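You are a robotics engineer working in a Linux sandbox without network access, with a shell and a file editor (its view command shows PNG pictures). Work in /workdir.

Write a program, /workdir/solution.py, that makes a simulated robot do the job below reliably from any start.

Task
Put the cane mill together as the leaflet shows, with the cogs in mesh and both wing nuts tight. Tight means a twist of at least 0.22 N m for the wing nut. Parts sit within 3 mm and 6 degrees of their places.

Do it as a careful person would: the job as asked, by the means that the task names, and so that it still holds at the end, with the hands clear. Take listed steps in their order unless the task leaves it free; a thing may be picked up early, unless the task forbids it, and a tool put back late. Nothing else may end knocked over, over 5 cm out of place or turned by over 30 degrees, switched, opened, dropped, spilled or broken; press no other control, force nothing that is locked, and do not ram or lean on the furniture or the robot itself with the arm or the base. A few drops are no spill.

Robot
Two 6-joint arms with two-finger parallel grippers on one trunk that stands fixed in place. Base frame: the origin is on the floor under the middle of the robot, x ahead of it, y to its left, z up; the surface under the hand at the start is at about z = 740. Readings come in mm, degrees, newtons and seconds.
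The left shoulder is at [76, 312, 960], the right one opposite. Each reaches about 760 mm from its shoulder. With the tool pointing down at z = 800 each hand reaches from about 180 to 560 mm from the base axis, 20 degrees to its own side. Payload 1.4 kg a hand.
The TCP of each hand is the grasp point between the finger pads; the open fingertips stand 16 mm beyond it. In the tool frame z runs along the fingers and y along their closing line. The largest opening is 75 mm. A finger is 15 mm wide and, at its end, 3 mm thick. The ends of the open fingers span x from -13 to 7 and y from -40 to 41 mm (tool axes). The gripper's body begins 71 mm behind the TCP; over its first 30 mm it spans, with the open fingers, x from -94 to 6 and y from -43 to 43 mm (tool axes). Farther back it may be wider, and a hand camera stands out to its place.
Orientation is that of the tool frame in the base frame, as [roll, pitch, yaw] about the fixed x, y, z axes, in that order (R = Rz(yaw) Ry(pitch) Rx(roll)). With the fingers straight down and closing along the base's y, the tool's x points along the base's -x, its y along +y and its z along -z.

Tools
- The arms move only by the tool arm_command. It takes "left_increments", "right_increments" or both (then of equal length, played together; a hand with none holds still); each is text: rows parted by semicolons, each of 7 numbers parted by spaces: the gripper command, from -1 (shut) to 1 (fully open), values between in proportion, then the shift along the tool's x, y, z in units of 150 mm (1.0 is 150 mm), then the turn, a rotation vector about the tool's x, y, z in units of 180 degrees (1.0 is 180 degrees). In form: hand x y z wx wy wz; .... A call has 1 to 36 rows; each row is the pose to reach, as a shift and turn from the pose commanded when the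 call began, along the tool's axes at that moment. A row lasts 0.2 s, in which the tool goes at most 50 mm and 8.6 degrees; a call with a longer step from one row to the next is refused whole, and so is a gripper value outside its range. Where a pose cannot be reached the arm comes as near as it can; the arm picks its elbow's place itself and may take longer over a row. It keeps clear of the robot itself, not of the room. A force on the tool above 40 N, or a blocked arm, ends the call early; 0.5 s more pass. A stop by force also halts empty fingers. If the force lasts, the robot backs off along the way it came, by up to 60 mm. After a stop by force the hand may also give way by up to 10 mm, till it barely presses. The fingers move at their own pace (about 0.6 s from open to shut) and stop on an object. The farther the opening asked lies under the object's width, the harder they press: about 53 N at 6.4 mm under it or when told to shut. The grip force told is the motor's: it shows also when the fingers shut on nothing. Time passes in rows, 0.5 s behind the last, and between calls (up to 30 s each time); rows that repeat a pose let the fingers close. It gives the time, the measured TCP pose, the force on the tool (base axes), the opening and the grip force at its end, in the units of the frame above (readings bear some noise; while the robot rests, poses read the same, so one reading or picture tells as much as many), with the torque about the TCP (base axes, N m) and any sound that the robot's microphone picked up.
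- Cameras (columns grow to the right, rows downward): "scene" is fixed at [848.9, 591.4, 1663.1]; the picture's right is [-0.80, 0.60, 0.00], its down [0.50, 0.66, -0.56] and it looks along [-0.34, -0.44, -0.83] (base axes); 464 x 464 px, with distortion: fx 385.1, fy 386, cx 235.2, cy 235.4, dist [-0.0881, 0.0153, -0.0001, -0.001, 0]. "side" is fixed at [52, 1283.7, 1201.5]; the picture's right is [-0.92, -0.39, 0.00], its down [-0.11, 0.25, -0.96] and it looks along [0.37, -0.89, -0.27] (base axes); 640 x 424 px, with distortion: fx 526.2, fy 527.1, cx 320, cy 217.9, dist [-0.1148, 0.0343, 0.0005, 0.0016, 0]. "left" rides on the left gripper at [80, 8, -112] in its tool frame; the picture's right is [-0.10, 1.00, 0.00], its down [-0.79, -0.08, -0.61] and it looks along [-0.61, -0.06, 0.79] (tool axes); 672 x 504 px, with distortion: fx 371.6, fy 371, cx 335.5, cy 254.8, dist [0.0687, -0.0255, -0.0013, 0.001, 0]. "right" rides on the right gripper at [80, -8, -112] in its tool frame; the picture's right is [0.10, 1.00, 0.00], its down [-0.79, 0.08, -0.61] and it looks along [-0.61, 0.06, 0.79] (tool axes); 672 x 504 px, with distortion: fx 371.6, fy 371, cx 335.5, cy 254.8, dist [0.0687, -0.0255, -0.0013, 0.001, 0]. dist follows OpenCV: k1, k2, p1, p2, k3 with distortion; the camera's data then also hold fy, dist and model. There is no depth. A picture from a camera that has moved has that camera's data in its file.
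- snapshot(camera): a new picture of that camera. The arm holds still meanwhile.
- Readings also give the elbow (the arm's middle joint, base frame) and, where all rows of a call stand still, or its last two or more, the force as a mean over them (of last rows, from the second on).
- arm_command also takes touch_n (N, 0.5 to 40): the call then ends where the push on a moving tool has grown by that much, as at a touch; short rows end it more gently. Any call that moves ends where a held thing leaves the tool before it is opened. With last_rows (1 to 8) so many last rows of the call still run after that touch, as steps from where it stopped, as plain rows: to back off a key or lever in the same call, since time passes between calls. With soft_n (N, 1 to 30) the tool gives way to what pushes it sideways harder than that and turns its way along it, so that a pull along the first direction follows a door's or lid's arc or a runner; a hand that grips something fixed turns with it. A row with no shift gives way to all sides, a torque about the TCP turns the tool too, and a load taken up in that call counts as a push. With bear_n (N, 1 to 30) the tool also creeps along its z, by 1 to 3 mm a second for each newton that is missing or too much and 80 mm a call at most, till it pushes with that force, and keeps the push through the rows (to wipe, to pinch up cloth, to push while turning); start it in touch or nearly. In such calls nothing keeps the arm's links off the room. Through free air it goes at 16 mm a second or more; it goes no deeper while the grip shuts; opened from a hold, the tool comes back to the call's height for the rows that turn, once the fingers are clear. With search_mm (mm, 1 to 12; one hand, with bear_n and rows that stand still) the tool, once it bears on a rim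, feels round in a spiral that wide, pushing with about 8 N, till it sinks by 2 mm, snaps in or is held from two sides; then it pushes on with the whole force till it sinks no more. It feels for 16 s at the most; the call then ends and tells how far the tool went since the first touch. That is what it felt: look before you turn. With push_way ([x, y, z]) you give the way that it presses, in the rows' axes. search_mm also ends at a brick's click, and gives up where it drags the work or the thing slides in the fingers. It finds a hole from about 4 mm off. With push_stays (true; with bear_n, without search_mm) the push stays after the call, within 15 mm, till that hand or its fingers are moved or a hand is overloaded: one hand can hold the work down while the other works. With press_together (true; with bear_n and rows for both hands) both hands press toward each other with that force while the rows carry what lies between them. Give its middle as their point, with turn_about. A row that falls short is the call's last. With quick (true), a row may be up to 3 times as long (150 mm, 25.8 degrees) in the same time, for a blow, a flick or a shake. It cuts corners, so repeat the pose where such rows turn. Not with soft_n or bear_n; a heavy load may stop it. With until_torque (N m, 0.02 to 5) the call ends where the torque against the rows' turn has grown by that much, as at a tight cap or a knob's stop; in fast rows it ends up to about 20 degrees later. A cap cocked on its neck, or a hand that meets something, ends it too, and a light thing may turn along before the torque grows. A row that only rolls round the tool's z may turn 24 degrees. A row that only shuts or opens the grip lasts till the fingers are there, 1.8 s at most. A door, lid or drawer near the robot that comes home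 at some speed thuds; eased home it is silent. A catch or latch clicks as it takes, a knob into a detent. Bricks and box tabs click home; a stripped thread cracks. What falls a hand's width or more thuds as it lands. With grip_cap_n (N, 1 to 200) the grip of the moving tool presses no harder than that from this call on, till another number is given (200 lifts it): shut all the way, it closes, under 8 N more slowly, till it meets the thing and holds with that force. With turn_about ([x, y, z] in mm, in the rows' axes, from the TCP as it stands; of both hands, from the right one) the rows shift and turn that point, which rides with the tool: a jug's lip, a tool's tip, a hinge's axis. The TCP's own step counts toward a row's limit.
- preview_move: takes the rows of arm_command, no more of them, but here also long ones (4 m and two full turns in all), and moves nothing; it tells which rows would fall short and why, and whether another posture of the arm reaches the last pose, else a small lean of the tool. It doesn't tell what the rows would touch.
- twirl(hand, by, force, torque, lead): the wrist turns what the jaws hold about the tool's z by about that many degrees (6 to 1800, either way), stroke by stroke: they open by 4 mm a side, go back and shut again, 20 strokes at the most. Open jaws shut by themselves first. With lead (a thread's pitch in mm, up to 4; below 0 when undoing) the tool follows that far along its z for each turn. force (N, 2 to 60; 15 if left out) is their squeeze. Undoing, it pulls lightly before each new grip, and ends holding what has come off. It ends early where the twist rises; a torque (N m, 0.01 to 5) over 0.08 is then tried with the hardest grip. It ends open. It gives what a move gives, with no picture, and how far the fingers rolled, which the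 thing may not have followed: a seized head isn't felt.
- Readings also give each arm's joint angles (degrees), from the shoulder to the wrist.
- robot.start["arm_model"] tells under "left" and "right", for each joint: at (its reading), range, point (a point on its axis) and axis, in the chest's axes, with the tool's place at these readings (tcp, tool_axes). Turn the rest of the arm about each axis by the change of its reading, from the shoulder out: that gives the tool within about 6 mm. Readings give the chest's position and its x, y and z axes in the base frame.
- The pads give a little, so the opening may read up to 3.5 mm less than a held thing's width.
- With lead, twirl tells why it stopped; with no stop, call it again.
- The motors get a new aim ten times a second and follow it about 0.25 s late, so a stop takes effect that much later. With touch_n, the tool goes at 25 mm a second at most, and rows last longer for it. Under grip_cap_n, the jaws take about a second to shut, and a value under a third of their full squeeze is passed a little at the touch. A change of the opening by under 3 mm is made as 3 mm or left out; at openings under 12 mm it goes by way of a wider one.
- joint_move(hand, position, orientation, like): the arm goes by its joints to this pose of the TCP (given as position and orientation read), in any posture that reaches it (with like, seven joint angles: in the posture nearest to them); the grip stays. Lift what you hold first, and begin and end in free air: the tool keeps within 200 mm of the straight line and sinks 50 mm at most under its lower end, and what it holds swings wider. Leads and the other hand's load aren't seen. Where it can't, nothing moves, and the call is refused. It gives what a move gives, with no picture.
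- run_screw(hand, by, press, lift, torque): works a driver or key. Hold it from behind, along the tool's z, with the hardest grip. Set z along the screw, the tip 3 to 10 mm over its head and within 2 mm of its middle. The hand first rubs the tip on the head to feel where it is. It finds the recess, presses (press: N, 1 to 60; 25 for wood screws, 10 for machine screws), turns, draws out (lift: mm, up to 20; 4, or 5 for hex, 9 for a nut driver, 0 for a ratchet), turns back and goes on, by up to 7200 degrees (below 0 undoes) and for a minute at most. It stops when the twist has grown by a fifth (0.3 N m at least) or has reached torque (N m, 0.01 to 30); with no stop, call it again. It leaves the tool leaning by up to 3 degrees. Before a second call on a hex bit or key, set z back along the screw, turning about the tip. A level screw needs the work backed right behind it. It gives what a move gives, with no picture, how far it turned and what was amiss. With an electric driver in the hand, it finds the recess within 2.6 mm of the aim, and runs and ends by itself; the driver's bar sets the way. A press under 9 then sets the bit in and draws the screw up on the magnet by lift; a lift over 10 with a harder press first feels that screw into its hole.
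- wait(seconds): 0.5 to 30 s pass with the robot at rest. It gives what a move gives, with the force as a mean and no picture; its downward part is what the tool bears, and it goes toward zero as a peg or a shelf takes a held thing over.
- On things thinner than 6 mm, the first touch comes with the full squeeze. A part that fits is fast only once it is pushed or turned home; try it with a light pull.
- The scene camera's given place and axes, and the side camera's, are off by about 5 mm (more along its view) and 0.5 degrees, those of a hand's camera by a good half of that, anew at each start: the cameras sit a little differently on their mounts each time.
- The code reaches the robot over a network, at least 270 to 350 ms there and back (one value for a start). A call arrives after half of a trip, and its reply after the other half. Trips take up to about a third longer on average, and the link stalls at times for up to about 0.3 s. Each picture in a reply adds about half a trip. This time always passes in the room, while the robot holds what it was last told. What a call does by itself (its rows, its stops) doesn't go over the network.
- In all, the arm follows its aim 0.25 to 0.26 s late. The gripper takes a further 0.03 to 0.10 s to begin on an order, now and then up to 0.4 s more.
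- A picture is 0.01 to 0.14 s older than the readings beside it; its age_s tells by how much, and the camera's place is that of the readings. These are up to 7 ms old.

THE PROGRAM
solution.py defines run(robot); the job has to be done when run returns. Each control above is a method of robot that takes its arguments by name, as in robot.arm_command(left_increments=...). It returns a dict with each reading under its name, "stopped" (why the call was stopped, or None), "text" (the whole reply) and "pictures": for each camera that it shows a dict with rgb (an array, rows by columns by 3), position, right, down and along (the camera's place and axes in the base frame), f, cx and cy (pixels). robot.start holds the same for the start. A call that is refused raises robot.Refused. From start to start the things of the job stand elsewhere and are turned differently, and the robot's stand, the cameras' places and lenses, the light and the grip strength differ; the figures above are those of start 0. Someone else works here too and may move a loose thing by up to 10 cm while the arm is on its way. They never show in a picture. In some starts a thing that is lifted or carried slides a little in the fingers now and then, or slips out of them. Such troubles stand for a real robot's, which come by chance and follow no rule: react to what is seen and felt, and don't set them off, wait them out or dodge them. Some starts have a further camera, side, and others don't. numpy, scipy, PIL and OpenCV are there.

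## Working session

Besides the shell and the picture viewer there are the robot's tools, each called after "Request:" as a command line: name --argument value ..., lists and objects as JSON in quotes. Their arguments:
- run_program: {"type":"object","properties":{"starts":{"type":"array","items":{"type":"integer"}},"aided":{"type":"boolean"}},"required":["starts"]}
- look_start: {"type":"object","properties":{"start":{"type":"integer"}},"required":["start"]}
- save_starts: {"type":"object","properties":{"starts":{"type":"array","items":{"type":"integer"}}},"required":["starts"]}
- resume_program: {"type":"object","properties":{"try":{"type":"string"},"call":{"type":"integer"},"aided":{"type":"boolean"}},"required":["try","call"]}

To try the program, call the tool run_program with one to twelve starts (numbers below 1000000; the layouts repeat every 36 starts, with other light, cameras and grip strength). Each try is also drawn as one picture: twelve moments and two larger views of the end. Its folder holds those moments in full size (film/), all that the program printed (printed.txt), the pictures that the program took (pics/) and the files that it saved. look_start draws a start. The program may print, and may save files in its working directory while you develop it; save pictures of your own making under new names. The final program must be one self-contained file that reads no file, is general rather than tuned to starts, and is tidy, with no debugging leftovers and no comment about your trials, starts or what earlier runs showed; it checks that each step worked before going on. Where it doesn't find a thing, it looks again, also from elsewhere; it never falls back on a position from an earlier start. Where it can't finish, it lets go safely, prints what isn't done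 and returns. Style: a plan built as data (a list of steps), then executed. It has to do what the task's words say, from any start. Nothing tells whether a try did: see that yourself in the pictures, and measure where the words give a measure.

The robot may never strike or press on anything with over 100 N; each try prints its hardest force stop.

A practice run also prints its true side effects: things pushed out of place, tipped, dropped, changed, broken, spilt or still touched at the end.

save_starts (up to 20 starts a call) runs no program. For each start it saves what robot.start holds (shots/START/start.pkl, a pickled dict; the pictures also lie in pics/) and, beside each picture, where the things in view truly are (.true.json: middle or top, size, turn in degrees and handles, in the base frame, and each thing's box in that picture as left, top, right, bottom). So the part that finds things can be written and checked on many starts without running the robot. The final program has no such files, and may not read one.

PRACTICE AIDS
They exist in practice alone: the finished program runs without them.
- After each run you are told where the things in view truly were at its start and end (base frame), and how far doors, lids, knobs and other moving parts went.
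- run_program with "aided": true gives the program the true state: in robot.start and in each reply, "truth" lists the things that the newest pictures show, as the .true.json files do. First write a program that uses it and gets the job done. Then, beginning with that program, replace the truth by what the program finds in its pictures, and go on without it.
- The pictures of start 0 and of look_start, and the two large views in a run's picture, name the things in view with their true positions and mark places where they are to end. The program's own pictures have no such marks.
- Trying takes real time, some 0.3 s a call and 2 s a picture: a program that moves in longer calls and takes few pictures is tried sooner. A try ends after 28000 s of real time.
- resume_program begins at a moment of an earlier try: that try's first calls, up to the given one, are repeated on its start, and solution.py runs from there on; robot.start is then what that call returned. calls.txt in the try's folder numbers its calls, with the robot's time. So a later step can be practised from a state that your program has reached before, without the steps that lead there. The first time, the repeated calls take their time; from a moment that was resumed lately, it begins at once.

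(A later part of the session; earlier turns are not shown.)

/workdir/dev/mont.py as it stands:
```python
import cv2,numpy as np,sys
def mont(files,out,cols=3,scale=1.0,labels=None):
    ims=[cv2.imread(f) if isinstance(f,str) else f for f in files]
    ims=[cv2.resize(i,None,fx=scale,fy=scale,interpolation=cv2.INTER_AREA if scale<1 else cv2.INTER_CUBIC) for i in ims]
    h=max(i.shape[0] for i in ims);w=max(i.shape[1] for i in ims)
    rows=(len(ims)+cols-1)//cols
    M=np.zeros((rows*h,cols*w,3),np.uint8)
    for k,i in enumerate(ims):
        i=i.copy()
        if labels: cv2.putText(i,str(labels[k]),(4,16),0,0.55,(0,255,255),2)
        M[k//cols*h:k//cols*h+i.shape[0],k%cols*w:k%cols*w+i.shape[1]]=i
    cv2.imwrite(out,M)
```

```bash
cd /workdir/runs/004_start0; ls . pics film; cut -c1-700 printed.txt | head -70; cat calls.txt | cut -c1-200
```

```text
.:
calls.txt
film
film.png
pics
printed.txt
solution.py

film:
00_0s.png
01_7s.png
02_7s.png
03_13s.png
04_20s.png
05_20s.png
06_25s.png
07_25s.png
08_32s.png
09_37s.png
10_37s.png
11_37s.png

pics:
000_left.json
000_left.png
000_right.json
000_right.png
000_scene.json
000_scene.png
000_side.json
000_side.png
003_left.json
003_left.png
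006_left.json
006_left.png
008_left.json
008_left.png
010_left.json
010_left.png
013_left.json
013_left.png
015_left.json
015_left.png
017_left.json
017_left.png
020_left.json
020_left.png
022_left.json
022_left.png
025_left.json
025_left.png
027_left.json
027_left.png
030_right.json
030_right.png
032_right.json
032_right.png
034_right.json
034_right.png
['Refused', '__class__', '__delattr__', '__dict__', '__dir__', '__doc__', '__eq__', '__firstlineno__', '__format__', '__ge__', '__getattr__', '__getattribute__', '__getstate__', '__gt__', '__hash__', '__init__', '__init_subclass__', '__le__', '__lt__', '__module__', '__ne__', '__new__', '__reduce__', '__reduce_ex__', '__repr__', '__setattr__', '__sizeof__', '__static_attributes__', '__str__', '__subclasshook__', '__weakref__', '_answer', '_n', 'start']
go left [ 400  250 1020] -> [371.6, 289.9, 1019.0] [-179.7, 0.7, 179.0] [-2.6, 0.1, -2.4] None []
t: 2.1
left_position: [371.6, 289.9, 1019.0]
left_orientation: [-179.7, 0.7, 179.0]
left_wrist_force: [-2.6, 0.1, -2.4]
left_moment: [-0.02, -0.01, 0.0]
left_width: 75.1
left_finger_force: 0.1
left_joint angles: [1.6, 18.9, 0.0, 73.4, 87.0, 89.7, 0.6]
left_elbow: [165.0, 297.0, 1210.0]
left hand out of reach, approached as far as the arm can: row 7 (row 7: joint 4 at its end (1 is at the shoulder); short by 12.0 mm and 0.0 degrees)
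right_position: [280.7, -441.1, 1019.6]
right_orientation: [-179.6, -0.1, 179.4]
right_wrist_force: [0.7, 0.3, 0.5]
right_moment: [0.0, -0.01, 0.03]
right_width: 75.1
right_finger_force: 0.0
right_joint angles: [-27.9, 6.5, 0.0, 88.7, 84.7, 90.4, -27.3]
right_elbow: [103.9, -322.9, 1222.0]
left joints allow a turn about the tool's z of: [120.0, -120.0]
chest position: [0.1, 0.0, 960.1]
chest axes: [[1.0, -0.0001, 0.0], [0.0001, 1.0, 0.0], [0.0, 0.0, 1.0]]
{'stopped': None, 't': 2.1, 'left_position': [371.6, 289.9, 1019.0], 'left_orientation': [-179.7, 0.7, 179.0], 'left_wrist_force': [-2.6, 0.1, -2.4], 'left_moment': [-0.02, -0.01, 0.0], 'left_width': 75.1, 'left_finger_force': 0.1, 'left_joint angles': [1.6, 18.9, 0.0, 73.4, 87.0, 89.7, 0.6], 'left_elbow': [165.0, 297.0, 1210.0], 'left hand out of reach, approached as far as the arm can': 'row 7 (row 7: joint 4 at its end (1 is at the shoulder); short by 12.0 mm and 0.0 degrees)', 'right_position': [280.7, -441.1, 1019.6], 'right_orientation': [-179.6, -0.1, 179.4], 'right_wrist_force': [0.7, 0.3, 0.5], 'right_moment': [0.0, -0.01, 0.03], 'right_width': 75.1, 'right_finger_force': 0.0, 'righ
go left [ 580  120 1000] -> [546.6, 159.8, 998.9] [-179.4, 34.2, 170.2] [-3.2, 1.6, -1.4] None []
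taken
{'stopped': None, 'taken': '', 'truth': [{'name': 'brass bush', 'centre': [424.0, 310.0, 749.0], 'size': [28.0, 28.0, 19.0], 'yaw': -95.0, 'tilt': 0, 'foot_top_z': [740.0, 759.0]}, {'name': 'brass bush', 'centre': [503.0, 356.0, 749.0], 'size': [28.0, 28.0, 19.0], 'yaw': -66.0, 'tilt': 0, 'foot_top_z': [740.0, 759.0]}, {'name': 'brass bush', 'centre': [593.0, 312.0, 749.0], 'size': [28.0, 28.0, 19.0], 'yaw': -102.0, 'tilt': 0, 'foot_top_z': [740.0, 759.0]}, {'name': 'brass bush', 'centre': [428.0, 407.0, 749.0], 'size': [28.0, 28.0, 19.0], 'yaw': -54.0, 'tilt': 0, 'foot_top_z': [740.0, 759.0]}, {'name': 'brass bush', 'centre': [561.0, 418.0, 749.0], 'size': [28.0, 28.0, 19.0], 'yaw': -53.0, 
go left [660 150 980] -> [627.8, 188.5, 983.0] [179.8, 44.4, 179.1] [-3.2, 1.2, -1.4] None []
go left [660  60 980] -> [636.0, 93.9, 1000.8] [-178.3, 47.9, -179.6] [-0.4, 0.9, 0.6] None []
go left [660 -20 980] -> [635.5, 72.1, 980.7] [-179.4, 45.9, 179.6] [-0.6, 0.5, 0.4] None []
go left [650 -20 930] -> [625.8, 74.4, 944.8] [-179.6, 42.5, -179.7] [-4.3, 3.0, -0.9] None []
go left [650  60 930] -> [614.9, 161.8, 903.0] [178.4, 36.5, -179.8] [-1.5, 0.1, -1.6] None []
go left [650 150 930] -> [622.8, 248.6, 914.7] [179.6, 38.5, -179.1] [3.2, -1.0, 0.5] None []
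go left [550 100 980] -> [575.6, 221.4, 957.2] [179.5, 20.8, 179.7] [-1.0, -0.6, 0.0] None []
go left [470  50 950] -> [501.6, 172.2, 904.7] [179.5, 4.7, 179.7] [-4.3, 1.5, -1.9] None []
go left [440 240 950] -> [468.4, 360.1, 881.2] [179.8, 16.5, -179.1] [0.8, 0.0, -0.7] None []
go left [440 400 900] -> [489.2, 520.8, 848.0] [179.2, 19.5, -179.3] [-3.0, -1.6, -0.2] None []
go right [ 500 -280  900] -> [498.7, -280.9, 905.4] [180.0, 0.6, -179.6] [-4.1, -0.2, -1.7] None []
go right [ 420 -350  850] -> [419.1, -350.1, 842.5] [180.0, -1.4, 179.4] [2.1, 0.0, 0.2] None []
go right [ 620 -300  860] -> [541.8, -324.0, 860.8] [-179.8, 2.7, -179.6] [-3.3, 0.2, 0.8] None []
1 2.1 s arm_command
2 4.6 s arm_command
3 5.0 s snapshot
4 7.0 s arm_command
5 7.4 s snapshot
6 9.4 s arm_command
7 9.8 s snapshot
8 11.0 s arm_command
9 11.4 s snapshot
10 13.3 s arm_command
11 13.6 s snapshot
12 15.5 s arm_command
13 15.9 s snapshot
14 17.9 s arm_command
15 18.3 s snapshot
16 20.1 s arm_command
17 20.5 s snapshot
18 22.5 s arm_command
19 22.9 s snapshot
20 25.3 s arm_command
21 25.7 s snapshot
22 28.2 s arm_command
23 28.6 s snapshot
24 31.7 s arm_command
25 32.0 s snapshot
26 34.0 s arm_command
27 34.4 s snapshot
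28 36.3 s arm_command
29 36.7 s snapshot
```

View /workdir/runs/004_start0/film.png

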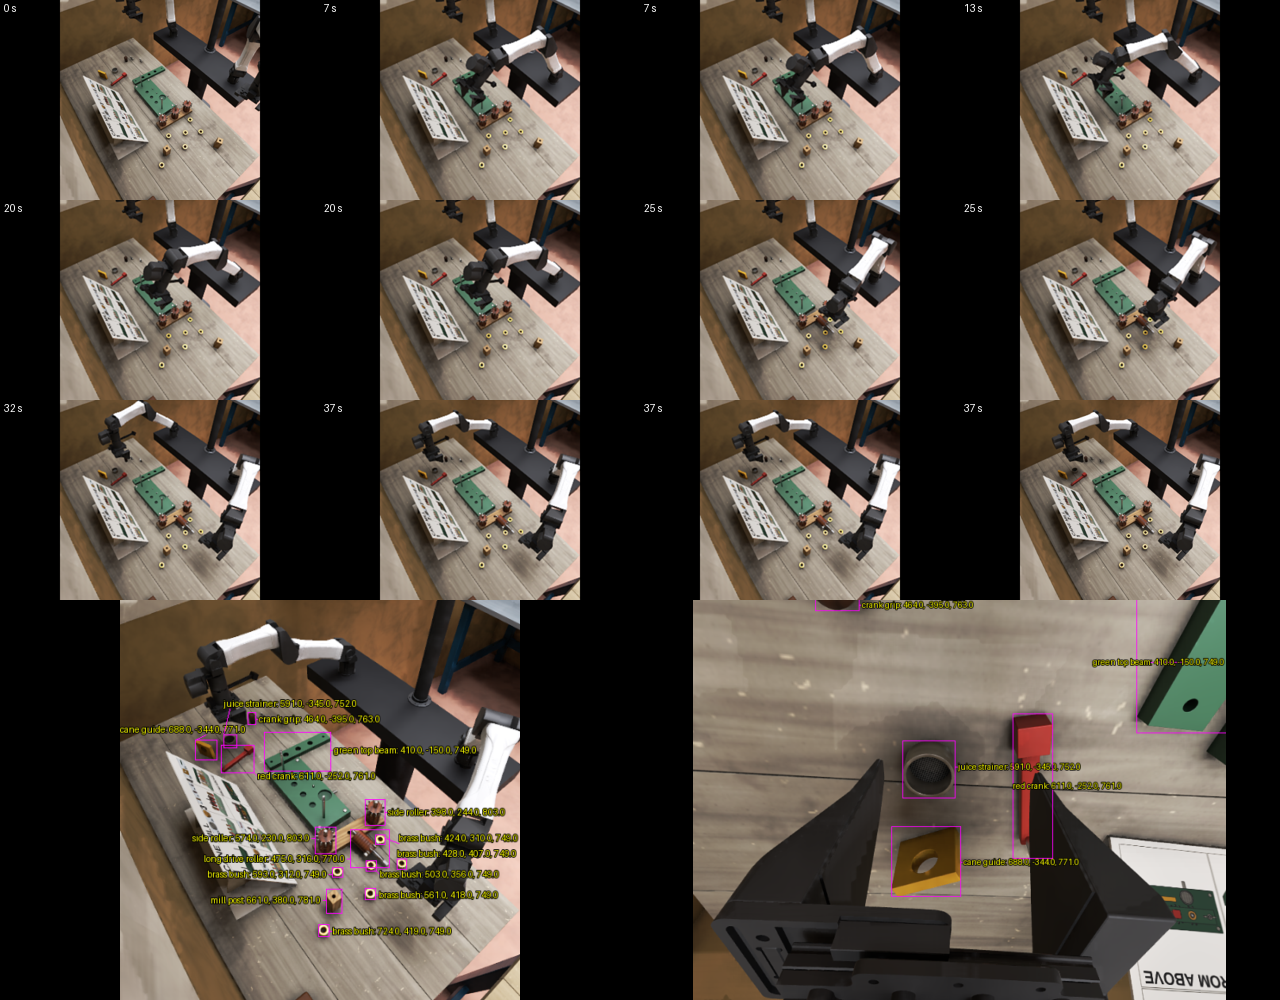

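```bash
cd /workdir/dev; python3 -c "
from mont import *
ims=[cv2.rotate(cv2.imread(f'../runs/004_start0/pics/{i:03d}_left.png'),cv2.ROTATE_180) for i in (3,6,8,10,13,15)]
mont(ims,'m1.png',3,1.0)
"
```

```text
(no output)
```

View /workdir/dev/m1.png

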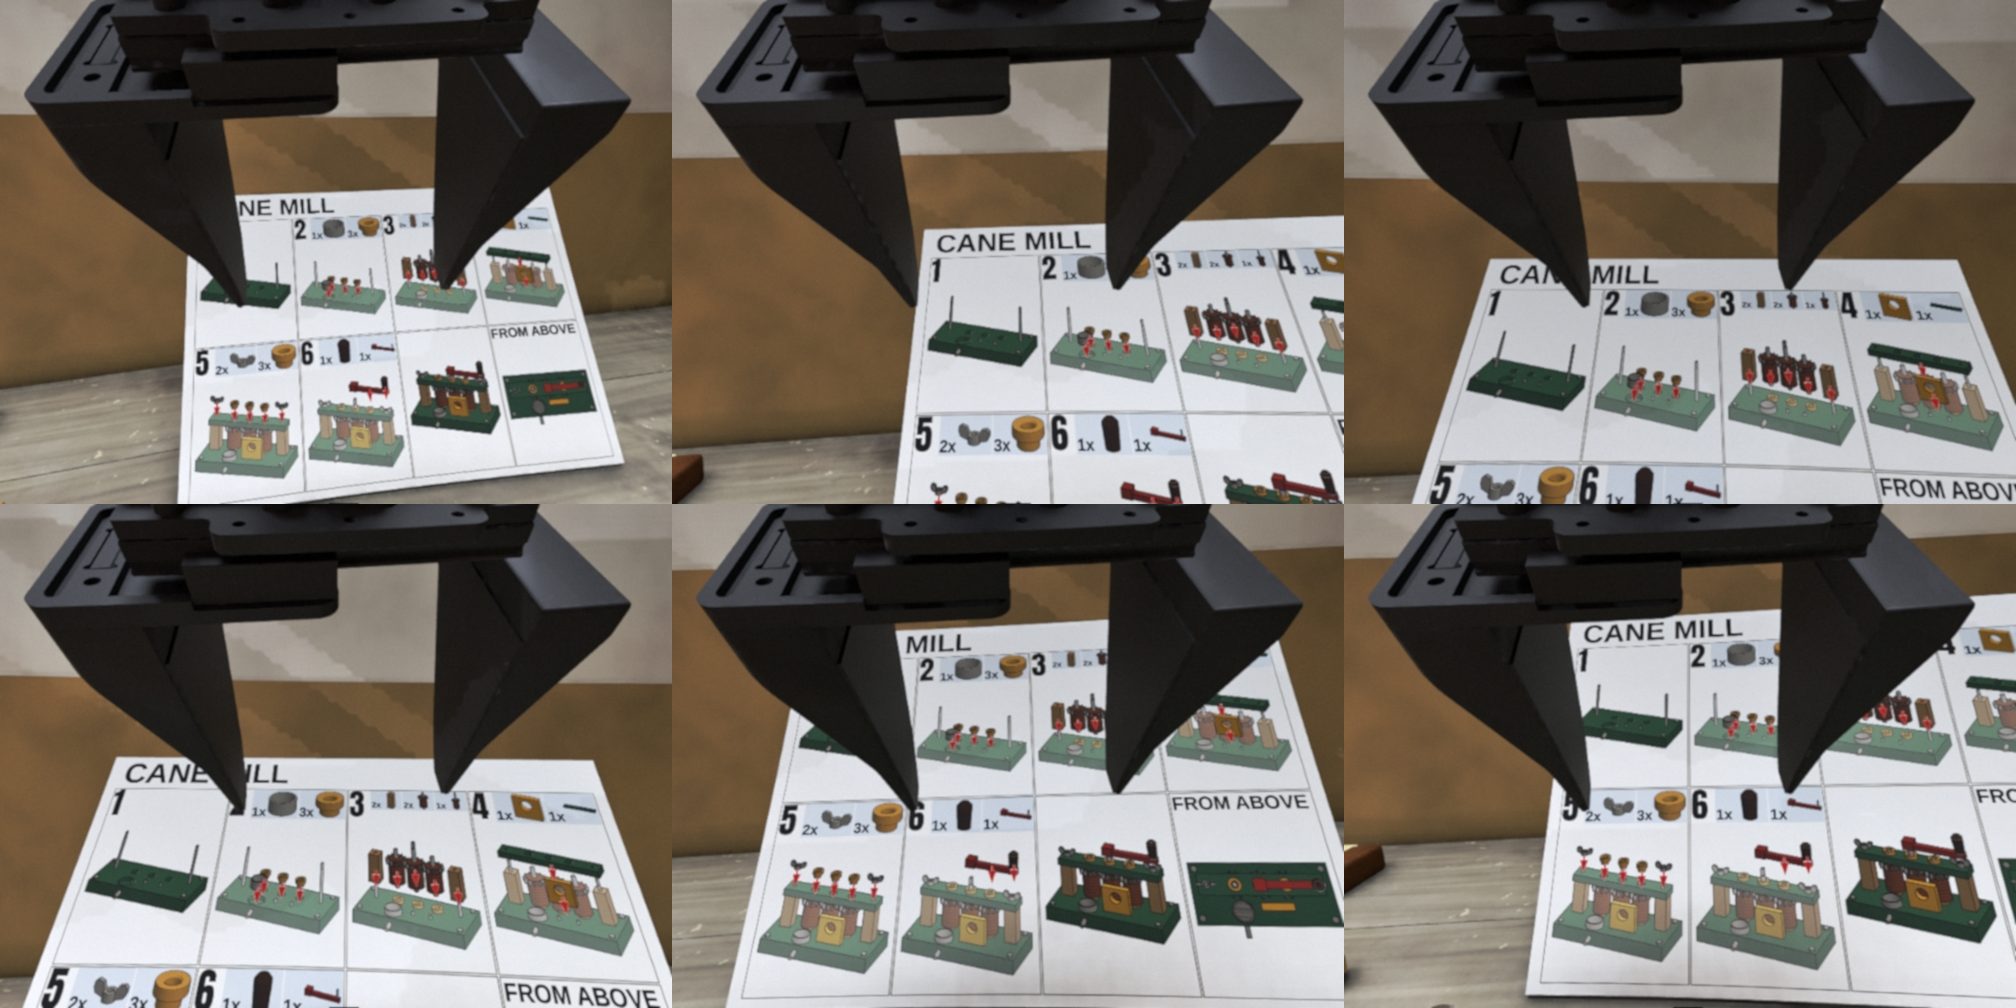

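```bash
cd /workdir/dev; python3 -c "
from mont import *
g=lambda i:cv2.rotate(cv2.imread(f'../runs/004_start0/pics/{i:03d}_left.png'),cv2.ROTATE_180)
mont([g(10)[250:504,60:672],g(13)[270:504,60:672]],'m1.png',1,3.0)
ims=[cv2.imread(f'../runs/004_start0/pics/{i}.png') for i in ('017_left','020_left','022_left','025_left','027_left','030_right','032_right','034_right')]
mont(ims,'m2.png',3,1.0)
"
```

```text
(no output)
```

View /workdir/dev/m1.png

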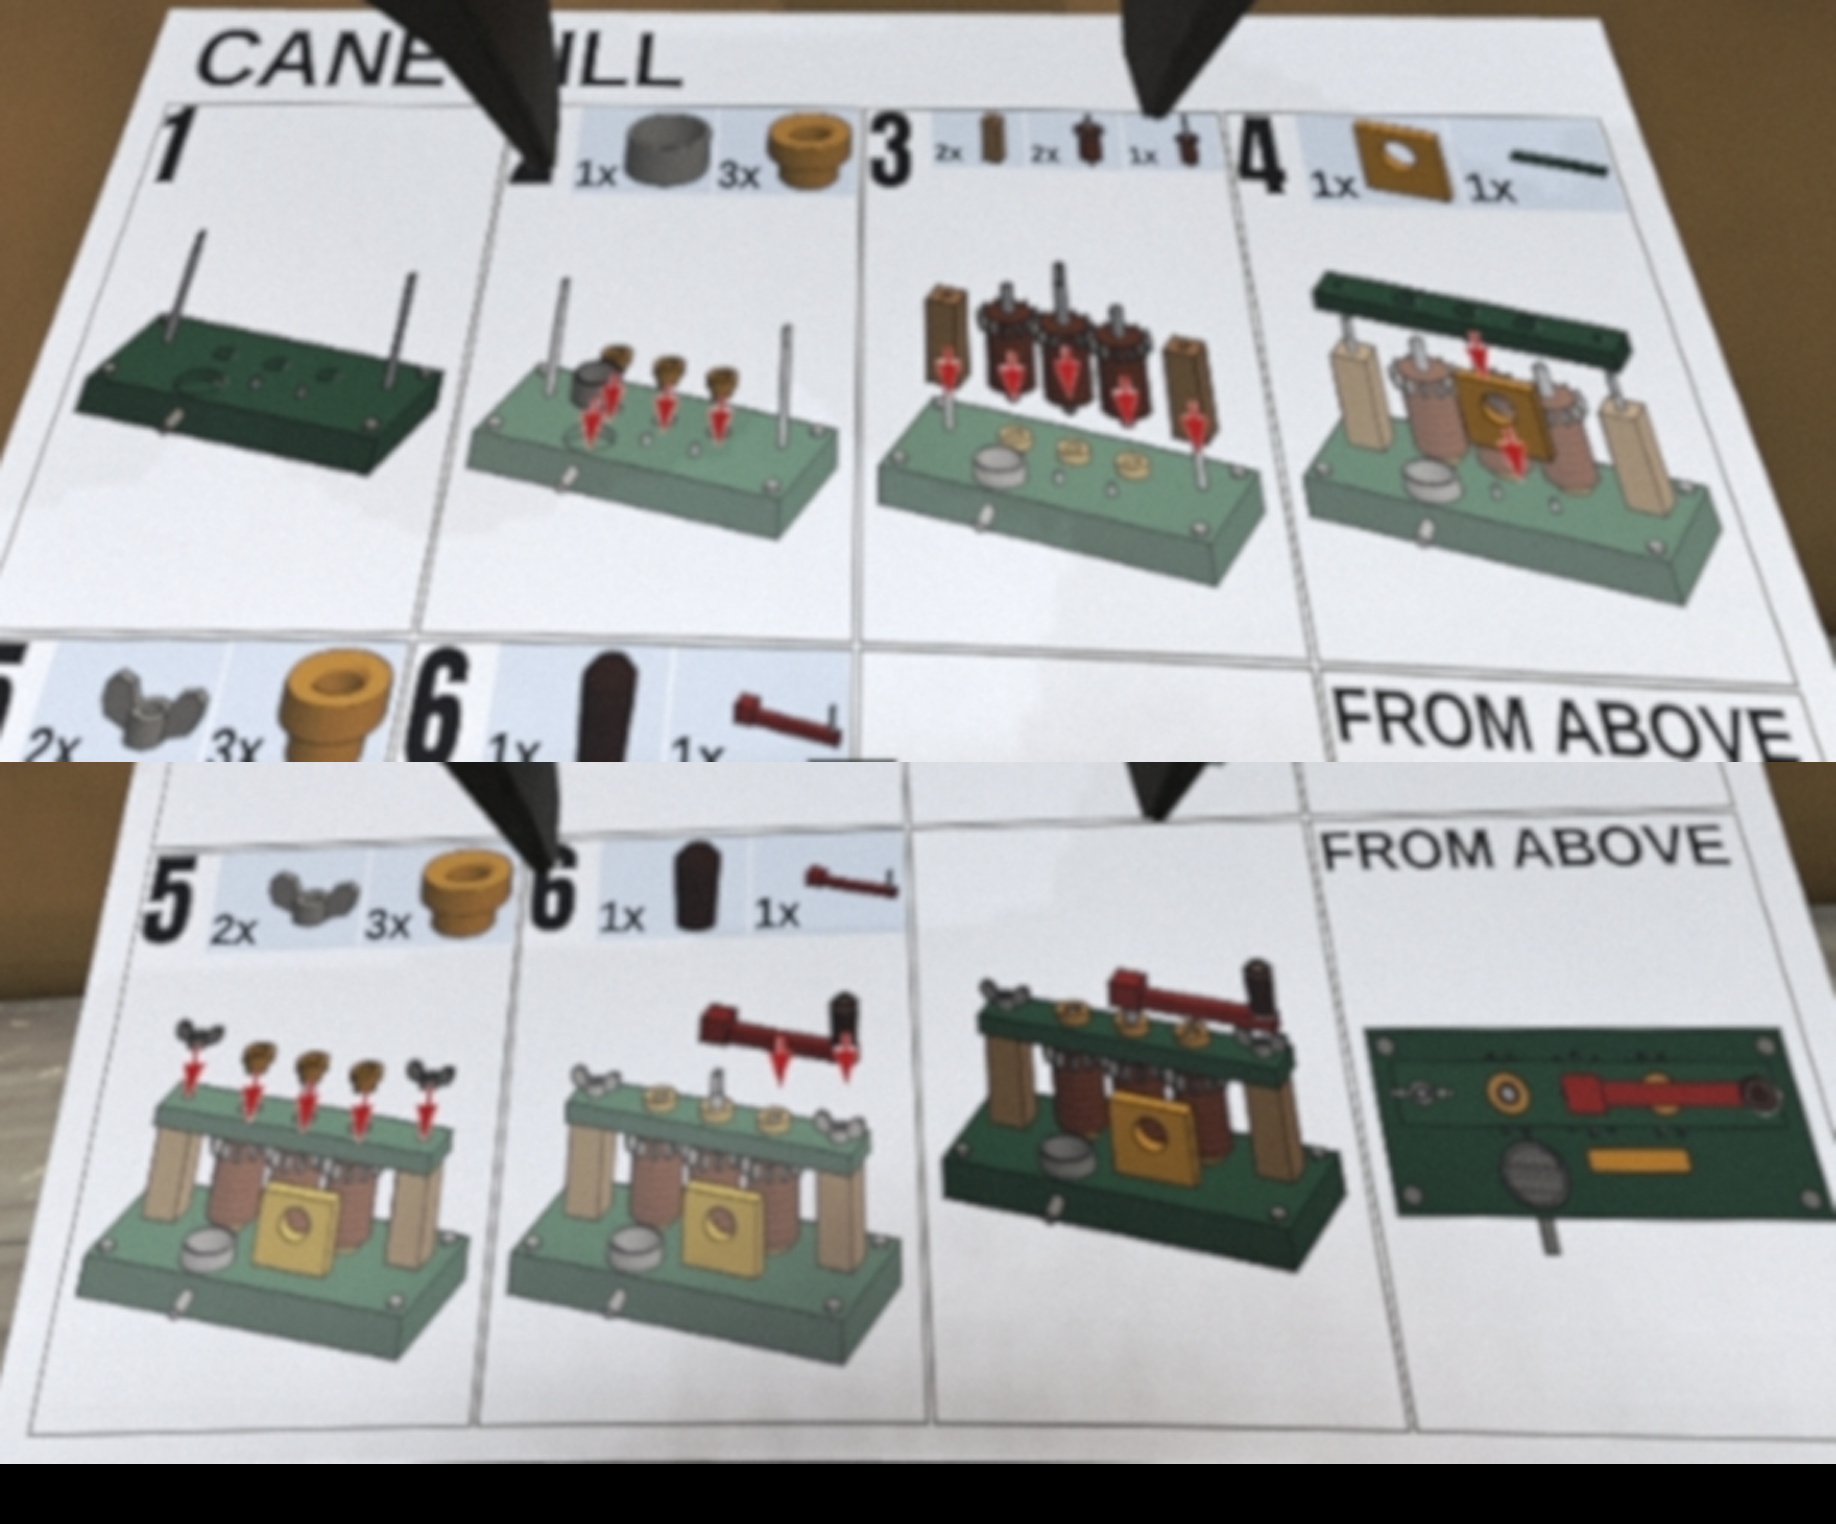

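View /workdir/dev/m2.png

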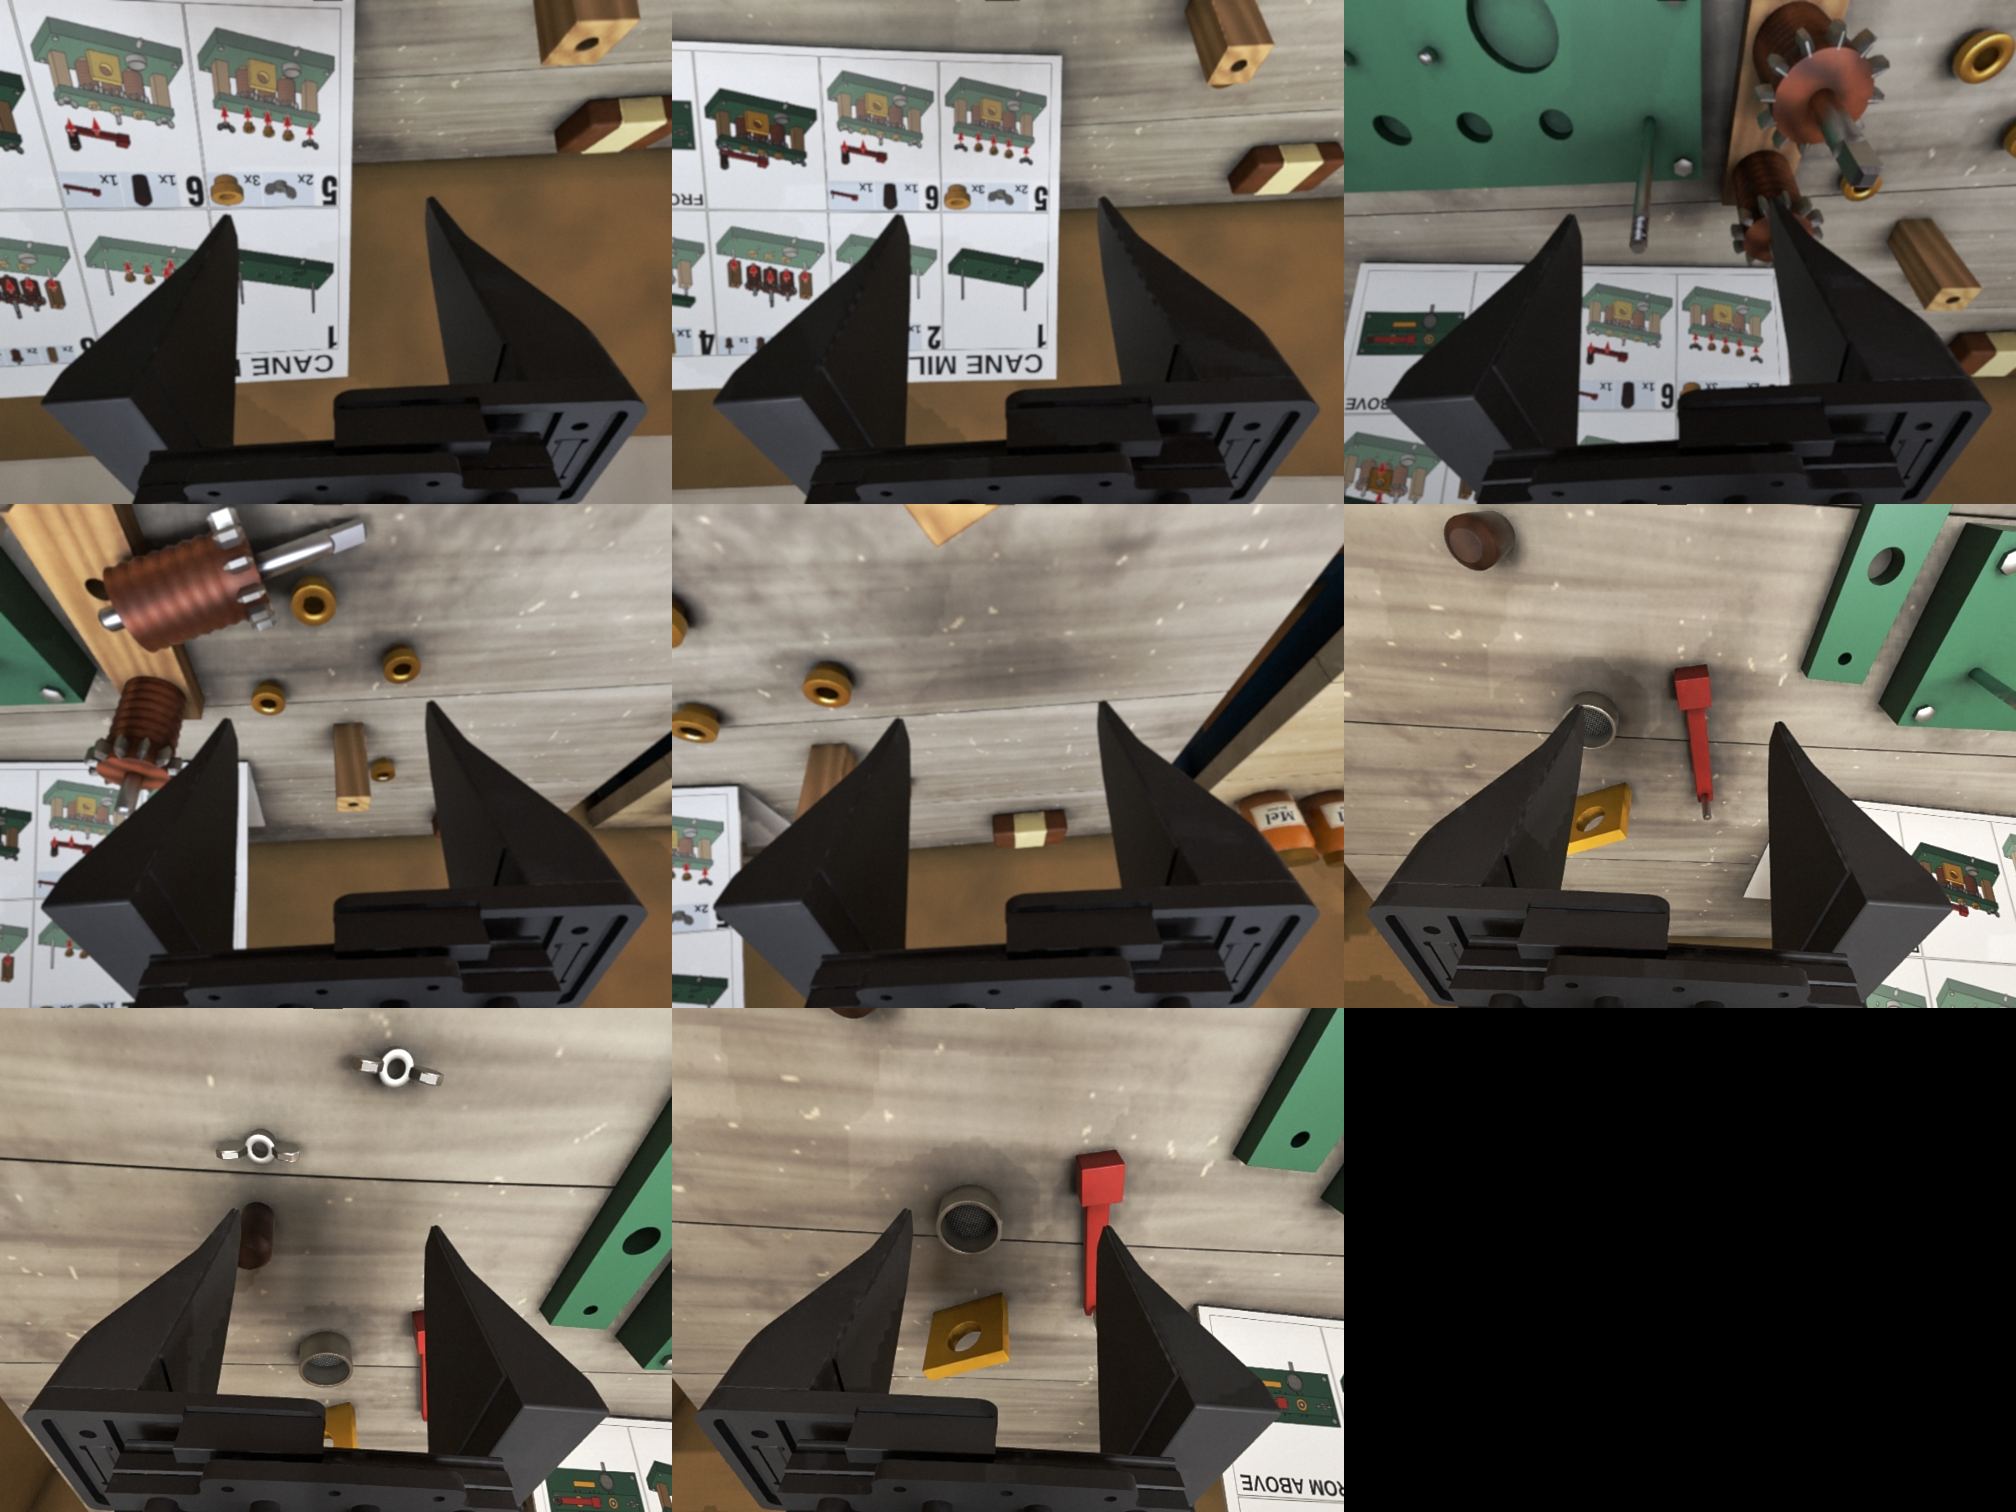

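```bash
cd /workdir; cat > dev/kin0.py <<'E'
import numpy as np
from scipy.spatial.transform import Rotation as Rot
def R_of(o): return Rot.from_euler('xyz',o,degrees=True).as_matrix()
def rz(a):
    a=np.radians(a);c,s=np.cos(a),np.sin(a);return np.array([[c,-s,0],[s,c,0],[0,0,1.]])
def ry(a):
    a=np.radians(a);c,s=np.cos(a),np.sin(a);return np.array([[c,0,s],[0,1.,0],[-s,0,c]])
def rx(a):
    a=np.radians(a);c,s=np.cos(a),np.sin(a);return np.array([[1.,0,0],[0,c,-s],[0,s,c]])
def ori(yaw=0,pitch=0,roll=0): return rz(yaw)@ry(-pitch)@np.diag([-1.,1,-1])@rz(roll)
SG={'left':1,'right':-1}
LO=np.array([-148,-88,2,-88,2,-118.]);HI=np.array([173,118,175,88,178,118.])
G=np.array([60,300,960,20,264,245,60,73.9,166.4,44.])
def fk(h,q,G=G):
    s=SG[h]
    R=rz(-s*q[0]);p=np.array([G[0],s*G[1],G[2]])+R@[G[3],0,0]
    R=R@ry(q[1]);p=p+R@[0,0,G[4]]
    R=R@ry(q[2]);p=p+R@[-G[6],0,G[5]]
    R=R@ry(q[3]);p=p+R@[0,0,G[7]]
    R=R@rx(-s*(q[4]-90))@rz(-s*q[5])
    return p+R@[G[9],0,G[8]],R
def ik(h,p,R):
    s=SG[h]
    w=np.asarray(p,float)-R@[G[9],0,G[8]]-[G[0],s*G[1],G[2]]
    a=np.degrees(np.arctan2(w[1],w[0]));M=rz(-a)@R;z=M[:,2]
    b=np.degrees(np.arcsin(np.clip(-z[1],-1,1)));phi=np.degrees(np.arctan2(z[0],z[2]))%360
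    N=rx(-b)@ry(-phi)@M;c=np.degrees(np.arctan2(N[1,0],N[0,0]))
    r=np.hypot(w[0],w[1])-G[3]-G[7]*np.sin(np.radians(phi));zz=w[2]-G[7]*np.cos(np.radians(phi))
    l1=G[4];l2=np.hypot(G[5],G[6]);d=np.hypot(r,zz)
    if d>=l1+l2: return None,d
    e=np.arccos((d*d-l1*l1-l2*l2)/(2*l1*l2))
    q2=np.degrees(np.arctan2(r,zz)-np.arctan2(l2*np.sin(e),l1+l2*np.cos(e)));q3=np.degrees(e+np.arctan2(G[6],G[5]))
    return np.array([-s*a,q2,q3,phi-q2-q3,90-s*b,-s*c]),d
def ok(h,p,R,m=3,dm=508):
    q,d=ik(h,p,R)
    return q is not None and d<dm and (q>LO+m).all() and (q<HI-m).all()
E
cd dev; python3 - <<'E'
from kin0 import *
import pickle
for s in (0,1,4,12):
    d=pickle.load(open(f'../shots/{s}/start.pkl','rb'))
    for h in SG:
        q=np.delete(d['arm_model'][h]['at'],2);p,R=fk(h,q)
        print(h,np.round(p-d[h+'_position'],2),np.round(Rot.from_matrix(R.T@R_of(d[h+'_orientation'])).as_rotvec(degrees=True),2),np.round(ik(h,d[h+'_position'],R_of(d[h+'_orientation']))[0]-q,2))
# max radius against pitch and height
for z in (755,800,850,900,950,1000,1050):
    print(z,[max([r for r in range(200,800,5) if ok('left',[60+r,300,z],ori(0,pt))] or [0]) for pt in (0,10,20,30,35,40,45,50,55,60,70)])
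E
```

```text
left [-0.05 -0.13 -0.05] [-0.03 -0.02  0.05] [-0.   -0.01 -0.01 -0.02  0.02 -0.05]
right [-0.09  0.1  -0.01] [-0.01  0.02 -0.  ] [-0.01  0.05 -0.05  0.03  0.   -0.01]
left [0.05 0.01 0.01] [-0.05 -0.01  0.02] [ 0.01 -0.05  0.05 -0.04  0.03 -0.01]
right [-0.03  0.01 -0.09] [ 0.04 -0.   -0.02] [ 0.01  0.03 -0.06  0.05  0.03 -0.01]
left [-0.    0.01 -0.  ] [ 0.   -0.01 -0.01] [-0.   -0.01  0.01 -0.01 -0.01  0.  ]
right [0.09 0.13 0.11] [ 0.    0.05 -0.05] [-0.01  0.03 -0.01  0.03  0.   -0.06]
left [ 0.11 -0.01 -0.08] [ 0.01 -0.04  0.01] [ 0.   -0.06  0.04 -0.02 -0.01 -0.01]
right [-0.11 -0.27 -0.07] [ 0.04 -0.01  0.01] [ 0.06  0.   -0.03  0.01  0.04  0.07]
755 [480, 520, 565, 605, 625, 645, 665, 680, 695, 710, 730]
800 [475, 515, 560, 605, 625, 645, 665, 680, 695, 710, 735]
850 [465, 505, 550, 595, 615, 635, 655, 675, 695, 710, 735]
900 [445, 490, 535, 580, 600, 625, 645, 665, 685, 700, 730]
950 [405, 465, 510, 555, 580, 605, 625, 650, 670, 690, 725]
1000 [330, 425, 480, 530, 555, 580, 605, 625, 650, 670, 710]
1050 [0, 330, 440, 495, 520, 545, 575, 600, 625, 645, 690]/workdir/dev/kin0.py:31: RuntimeWarning: invalid value encountered in arccos
  e=np.arccos((d*d-l1*l1-l2*l2)/(2*l1*l2))
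```

```bash
cd /workdir; (cat dev/kin0.py; cat <<'E'
import pickle,os,time
class Arm:
    def __init__(s,robot,h,log):
        s.r=robot;s.h=h;s.last=robot.start;s.log=log
        s.p=np.array(robot.start[h+'_position']);s.R=R_of(robot.start[h+'_orientation']);s.g=1
    def rows(s,poses,**kw):
        rows=[[s.g,*(s.R.T@(p-s.p)/150),*(Rot.from_matrix(s.R.T@R).as_rotvec(degrees=True)/180)] for p,R in poses]
        r=s.r.arm_command(**{s.h+'_increments':';'.join(' '.join('%.6f'%v for v in x) for x in rows)},**kw)
        s.p,s.R=poses[-1];s.last=r
        for k in r:
            if 'reach' in k: print('!!',k,r[k])
        s.log.append(('move',s.h,s.p,s.R,{k:v for k,v in r.items() if k not in('pictures','truth','text')}))
        return r
    def go(s,p,R):
        p=np.array(p,float)
        a=ik(s.h,s.p,s.R)[0];b=ik(s.h,p,R)[0]
        for n in range(1,34):
            P=[fk(s.h,a+(b-a)*k/n) for k in range(n+1)]
            if all(np.linalg.norm(x[0]-y[0])<40 and Rot.from_matrix(x[1].T@y[1]).magnitude()<np.radians(7) for x,y in zip(P,P[1:])):break
        r=s.rows(P[1:]+[P[-1]]*2)
        return r
    def err(s):
        r=s.last;h=s.h
        return np.round(np.array(r[h+'_position'])-s.p,1),np.round(Rot.from_matrix(R_of(r[h+'_orientation'])@s.R.T).as_rotvec(degrees=True),1),np.round(np.delete(r[h+'_joint angles'],2)-ik(h,s.p,s.R)[0],1),r[h+'_wrist_force']
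    def snap(s):
        r=s.r.snapshot(camera=s.h)
        s.log.append(('snap',s.h,r['pictures'][s.h],{k:v for k,v in s.last.items() if k not in('pictures','truth','text')}))
def aim(h,tgt,yaw,pitch,z,roll=0,off=18):
    R=ori(yaw,pitch,roll);d=R@[-np.sin(np.radians(off)),0,np.cos(np.radians(off))]
    c=R@[80,0,-112];t=(tgt[2]-(z+c[2]))/d[2]
    return np.array(tgt)-t*d-c,R
def run(robot):
    print(os.getcwd(),os.path.exists('/workdir/dev/kin0.py'),os.cpu_count())
    log=[];rng=np.random.default_rng(0);t0=time.time()
    A={h:Arm(robot,h,log) for h in SG}
    for h in SG:
        a=A[h];s=SG[h];home=(a.p,a.R);n=0
        while n<26:
            if n<16: tgt=[520+rng.uniform(-30,30),50+rng.uniform(-60,60),770]
            else: tgt=[rng.uniform(420,650),s*rng.uniform(200,420),750]
            yaw=-s*rng.uniform(-20,60) if n<16 else rng.uniform(-40,40)
            p,R=aim(h,tgt,yaw,rng.uniform(-8,25),rng.uniform(935,990),rng.uniform(-15,15))
            if not ok(h,p,R): continue
            a.go(p,R);print(h,np.round(p),*a.err());a.snap();n+=1
        a.go([480,s*200,950],ori(-s*20,35));print(*a.err())
        p0=a.p
        for ax in range(3):
            for d in [1,2,3,4,6,8,7,6,5,4,2,0,-2,-4,0]:
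                a.rows([(p0+np.eye(3)[ax]*d,a.R)]*2);print(ax,d,np.round(np.array(a.last[h+'_position'])-p0,1),*a.err()[1:])
        a.go(*home)
    print(time.time()-t0)
    pickle.dump(log,open('log.pkl','wb'))
E
) > solution.py
```

```text
(no output)
```

Request:
run_program --starts '[0]'

```text
start 0: the program ran to its end; ended at 286 s after 198 calls; force stops 0; side effects: none; picture: runs/005_start0/film.png
truly, at the start (base frame, mm): brass bush middle [424.0, 310.0, 749.0], turned -95.0 degrees; brass bush middle [503.0, 356.0, 749.0], turned -66.0 degrees; brass bush middle [593.0, 312.0, 749.0], turned -102.0 degrees; brass bush middle [428.0, 407.0, 749.0], turned -54.0 degrees; brass bush middle [561.0, 418.0, 749.0], turned -53.0 degrees; brass bush middle [724.0, 419.0, 749.0], turned -62.0 degrees; long drive roller middle [486.0, 237.0, 819.0], turned -94.0 degrees; side roller middle [398.0, 244.0, 803.0], turned -94.0 degrees; side roller middle [574.0, 230.0, 803.0], turned -94.0 degrees; mill post middle [412.0, 520.0, 781.0], turned -62.0 degrees; mill post middle [661.0, 380.0, 781.0], turned -91.0 degrees; green top beam middle [410.0, -150.0, 749.0], turned -3.0 degrees; cane guide middle [688.0, -344.0, 771.0], turned -65.0 degrees; juice strainer middle [591.0, -345.0, 752.0], turned -106.0 degrees; red crank middle [611.0, -252.0, 761.0], turned 12.0 degrees; crank grip middle [464.0, -395.0, 763.0], turned -118.0 degrees
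truly, at the end (base frame, mm): brass bush middle [424.0, 310.0, 749.0], turned -95.0 degrees; brass bush middle [503.0, 356.0, 749.0], turned -66.0 degrees; brass bush middle [593.0, 312.0, 749.0], turned -102.0 degrees; brass bush middle [428.0, 407.0, 749.0], turned -54.0 degrees; brass bush middle [561.0, 418.0, 749.0], turned -53.0 degrees; brass bush middle [724.0, 419.0, 749.0], turned -62.0 degrees; long drive roller middle [486.0, 237.0, 819.0], turned -94.0 degrees; side roller middle [398.0, 244.0, 803.0], turned -94.0 degrees; side roller middle [574.0, 230.0, 803.0], turned -94.0 degrees; mill post middle [412.0, 520.0, 781.0], turned -62.0 degrees; mill post middle [661.0, 380.0, 781.0], turned -91.0 degrees; green top beam middle [410.0, -150.0, 749.0], turned -3.0 degrees; cane guide middle [688.0, -344.0, 771.0], turned -65.0 degrees; juice strainer middle [591.0, -345.0, 752.0], turned -106.0 degrees; red crank middle [611.0, -252.0, 761.0], turned 12.0 degrees; crank grip middle [464.0, -395.0, 763.0], turned -118.0 degrees
5  0.3  0.4  0.4 -0.1] [-0.2, 0.7, -0.2]
1 3 [-2.7  0.6 -5.8] [-0.6  1.  -0.2] [-0.1  0.4  0.4  0.4  0.3 -0.2] [1.3, 0.9, 0.0]
1 4 [-2.7  0.8 -5.8] [-0.6  1.  -0.1] [-0.2  0.4  0.4  0.4  0.2 -0.3] [0.5, -0.4, -0.6]
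1 6 [-2.8  1.4 -5.9] [-0.6  1.  -0.1] [-0.4  0.3  0.4  0.4  0.1 -0.6] [0.1, -0.5, 0.1]
1 8 [-3.4  4.5 -5.7] [-0.6  1.   0.2] [-0.3  0.3  0.5  0.4  0.  -0.7] [-1.5, -0.1, -0.9]
1 7 [-3.3  4.5 -5.5] [-0.6  0.9  0.2] [-0.2  0.2  0.5  0.4  0.1 -0.6] [-0.7, -0.1, 0.1]
1 6 [-3.2  4.4 -5.4] [-0.6  0.9  0.2] [-0.   0.3  0.4  0.4  0.2 -0.5] [-0.6, -0.5, -0.3]
1 5 [-3.1  4.  -5.2] [-0.6  0.9  0.2] [ 0.1  0.3  0.4  0.4  0.2 -0.3] [0.8, -0.7, -0.9]
1 4 [-2.7  3.  -5.2] [-0.6  0.9  0.1] [ 0.1  0.4  0.3  0.3  0.2 -0.2] [0.5, -0.4, -0.3]
1 2 [-2.5  2.5 -5.1] [-0.6  0.9  0. ] [0.3 0.5 0.2 0.3 0.4 0. ] [0.8, -0.3, -0.1]
1 0 [-2.2  1.6 -5.1] [-0.6  0.9 -0.1] [0.5 0.5 0.1 0.3 0.6 0.2] [1.1, 0.1, -0.6]
1 -2 [-1.6 -1.6 -5.1] [-0.6  0.9 -0.4] [ 0.3  0.6 -0.   0.3  0.8  0.3] [0.7, 0.7, 0.3]
1 -4 [-1.5 -2.5 -4.9] [-0.6  0.9 -0.3] [ 0.5  0.7 -0.1  0.3  0.8  0.5] [0.2, 1.0, 0.1]
1 0 [-1.7 -1.5 -4.9] [-0.6  0.9 -0.2] [ 0.1  0.5  0.1  0.3  0.5 -0. ] [0.4, -0.2, 0.2]
2 1 [-1.8 -1.  -4.8] [-0.6  0.9 -0.1] [ 0.2  0.6  0.3  0.1  0.5 -0. ] [1.2, -0.2, -0.5]
2 2 [-1.6 -1.5 -4.7] [-0.6  0.9 -0.2] [ 0.1  0.6  0.5 -0.1  0.5 -0. ] [0.6, 0.0, -0.6]
2 3 [-1.6 -1.4 -4.5] [-0.6  0.9 -0.2] [ 0.1  0.6  0.6 -0.3  0.5 -0. ] [0.0, 0.0, -0.6]
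2 4 [-1.6 -1.3 -4.4] [-0.6  0.9 -0.2] [ 0.1  0.7  0.8 -0.5  0.5 -0. ] [-0.6, -0.2, -1.0]
2 6 [-1.6 -1.1 -4.3] [-0.5  0.8 -0.2] [ 0.1  0.7  1.1 -0.9  0.5 -0. ] [0.0, 0.1, -0.9]
2 8 [-2.8 -1.5 -4.4] [-0.7  1.1 -0.2] [ 0.1  0.7  1.5 -0.9  0.5 -0. ] [-1.0, -0.1, -0.9]
2 7 [-2.7 -1.5 -4.2] [-0.6  1.  -0.2] [ 0.1  0.7  1.2 -0.7  0.5 -0. ] [0.3, -0.1, -0.4]
2 6 [-2.5 -1.5 -4.1] [-0.6  1.  -0.2] [ 0.1  0.7  1.  -0.5  0.5 -0. ] [-0.7, -0.5, -0.8]
2 5 [-2.4 -1.4 -3.9] [-0.6  1.  -0.2] [ 0.1  0.6  0.8 -0.3  0.5 -0. ] [-0.1, -0.2, -0.7]
2 4 [-2.1 -1.7 -3.9] [-0.6  0.9 -0.2] [ 0.1  0.6  0.6 -0.2  0.4 -0. ] [0.6, 0.0, 0.4]
2 2 [-2.1 -1.6 -3.9] [-0.6  0.9 -0.2] [ 0.1  0.5  0.3  0.3  0.4 -0. ] [0.9, -0.2, 0.1]
2 0 [-1.6 -1.4 -3.7] [-0.6  0.9 -0.2] [ 0.1  0.4 -0.1  0.6  0.4 -0. ] [0.4, 1.2, 0.2]
2 -2 [ 0.3 -1.1 -2.9] [-0.5  0.4 -0.1] [ 0.1  0.4 -0.5  0.5  0.4 -0. ] [1.4, 0.4, 1.0]
2 -4 [ 0.2 -0.9 -4. ] [-0.4  0.3 -0.1] [ 0.1  0.3 -0.5  0.6  0.4 -0. ] [1.5, -0.2, 0.4]
2 0 [ 0.4 -1.1 -3.8] [-0.4  0.3 -0.1] [ 0.1  0.4  0.2 -0.3  0.4 -0. ] [1.0, 0.2, -0.5]
356.3343210220337
```

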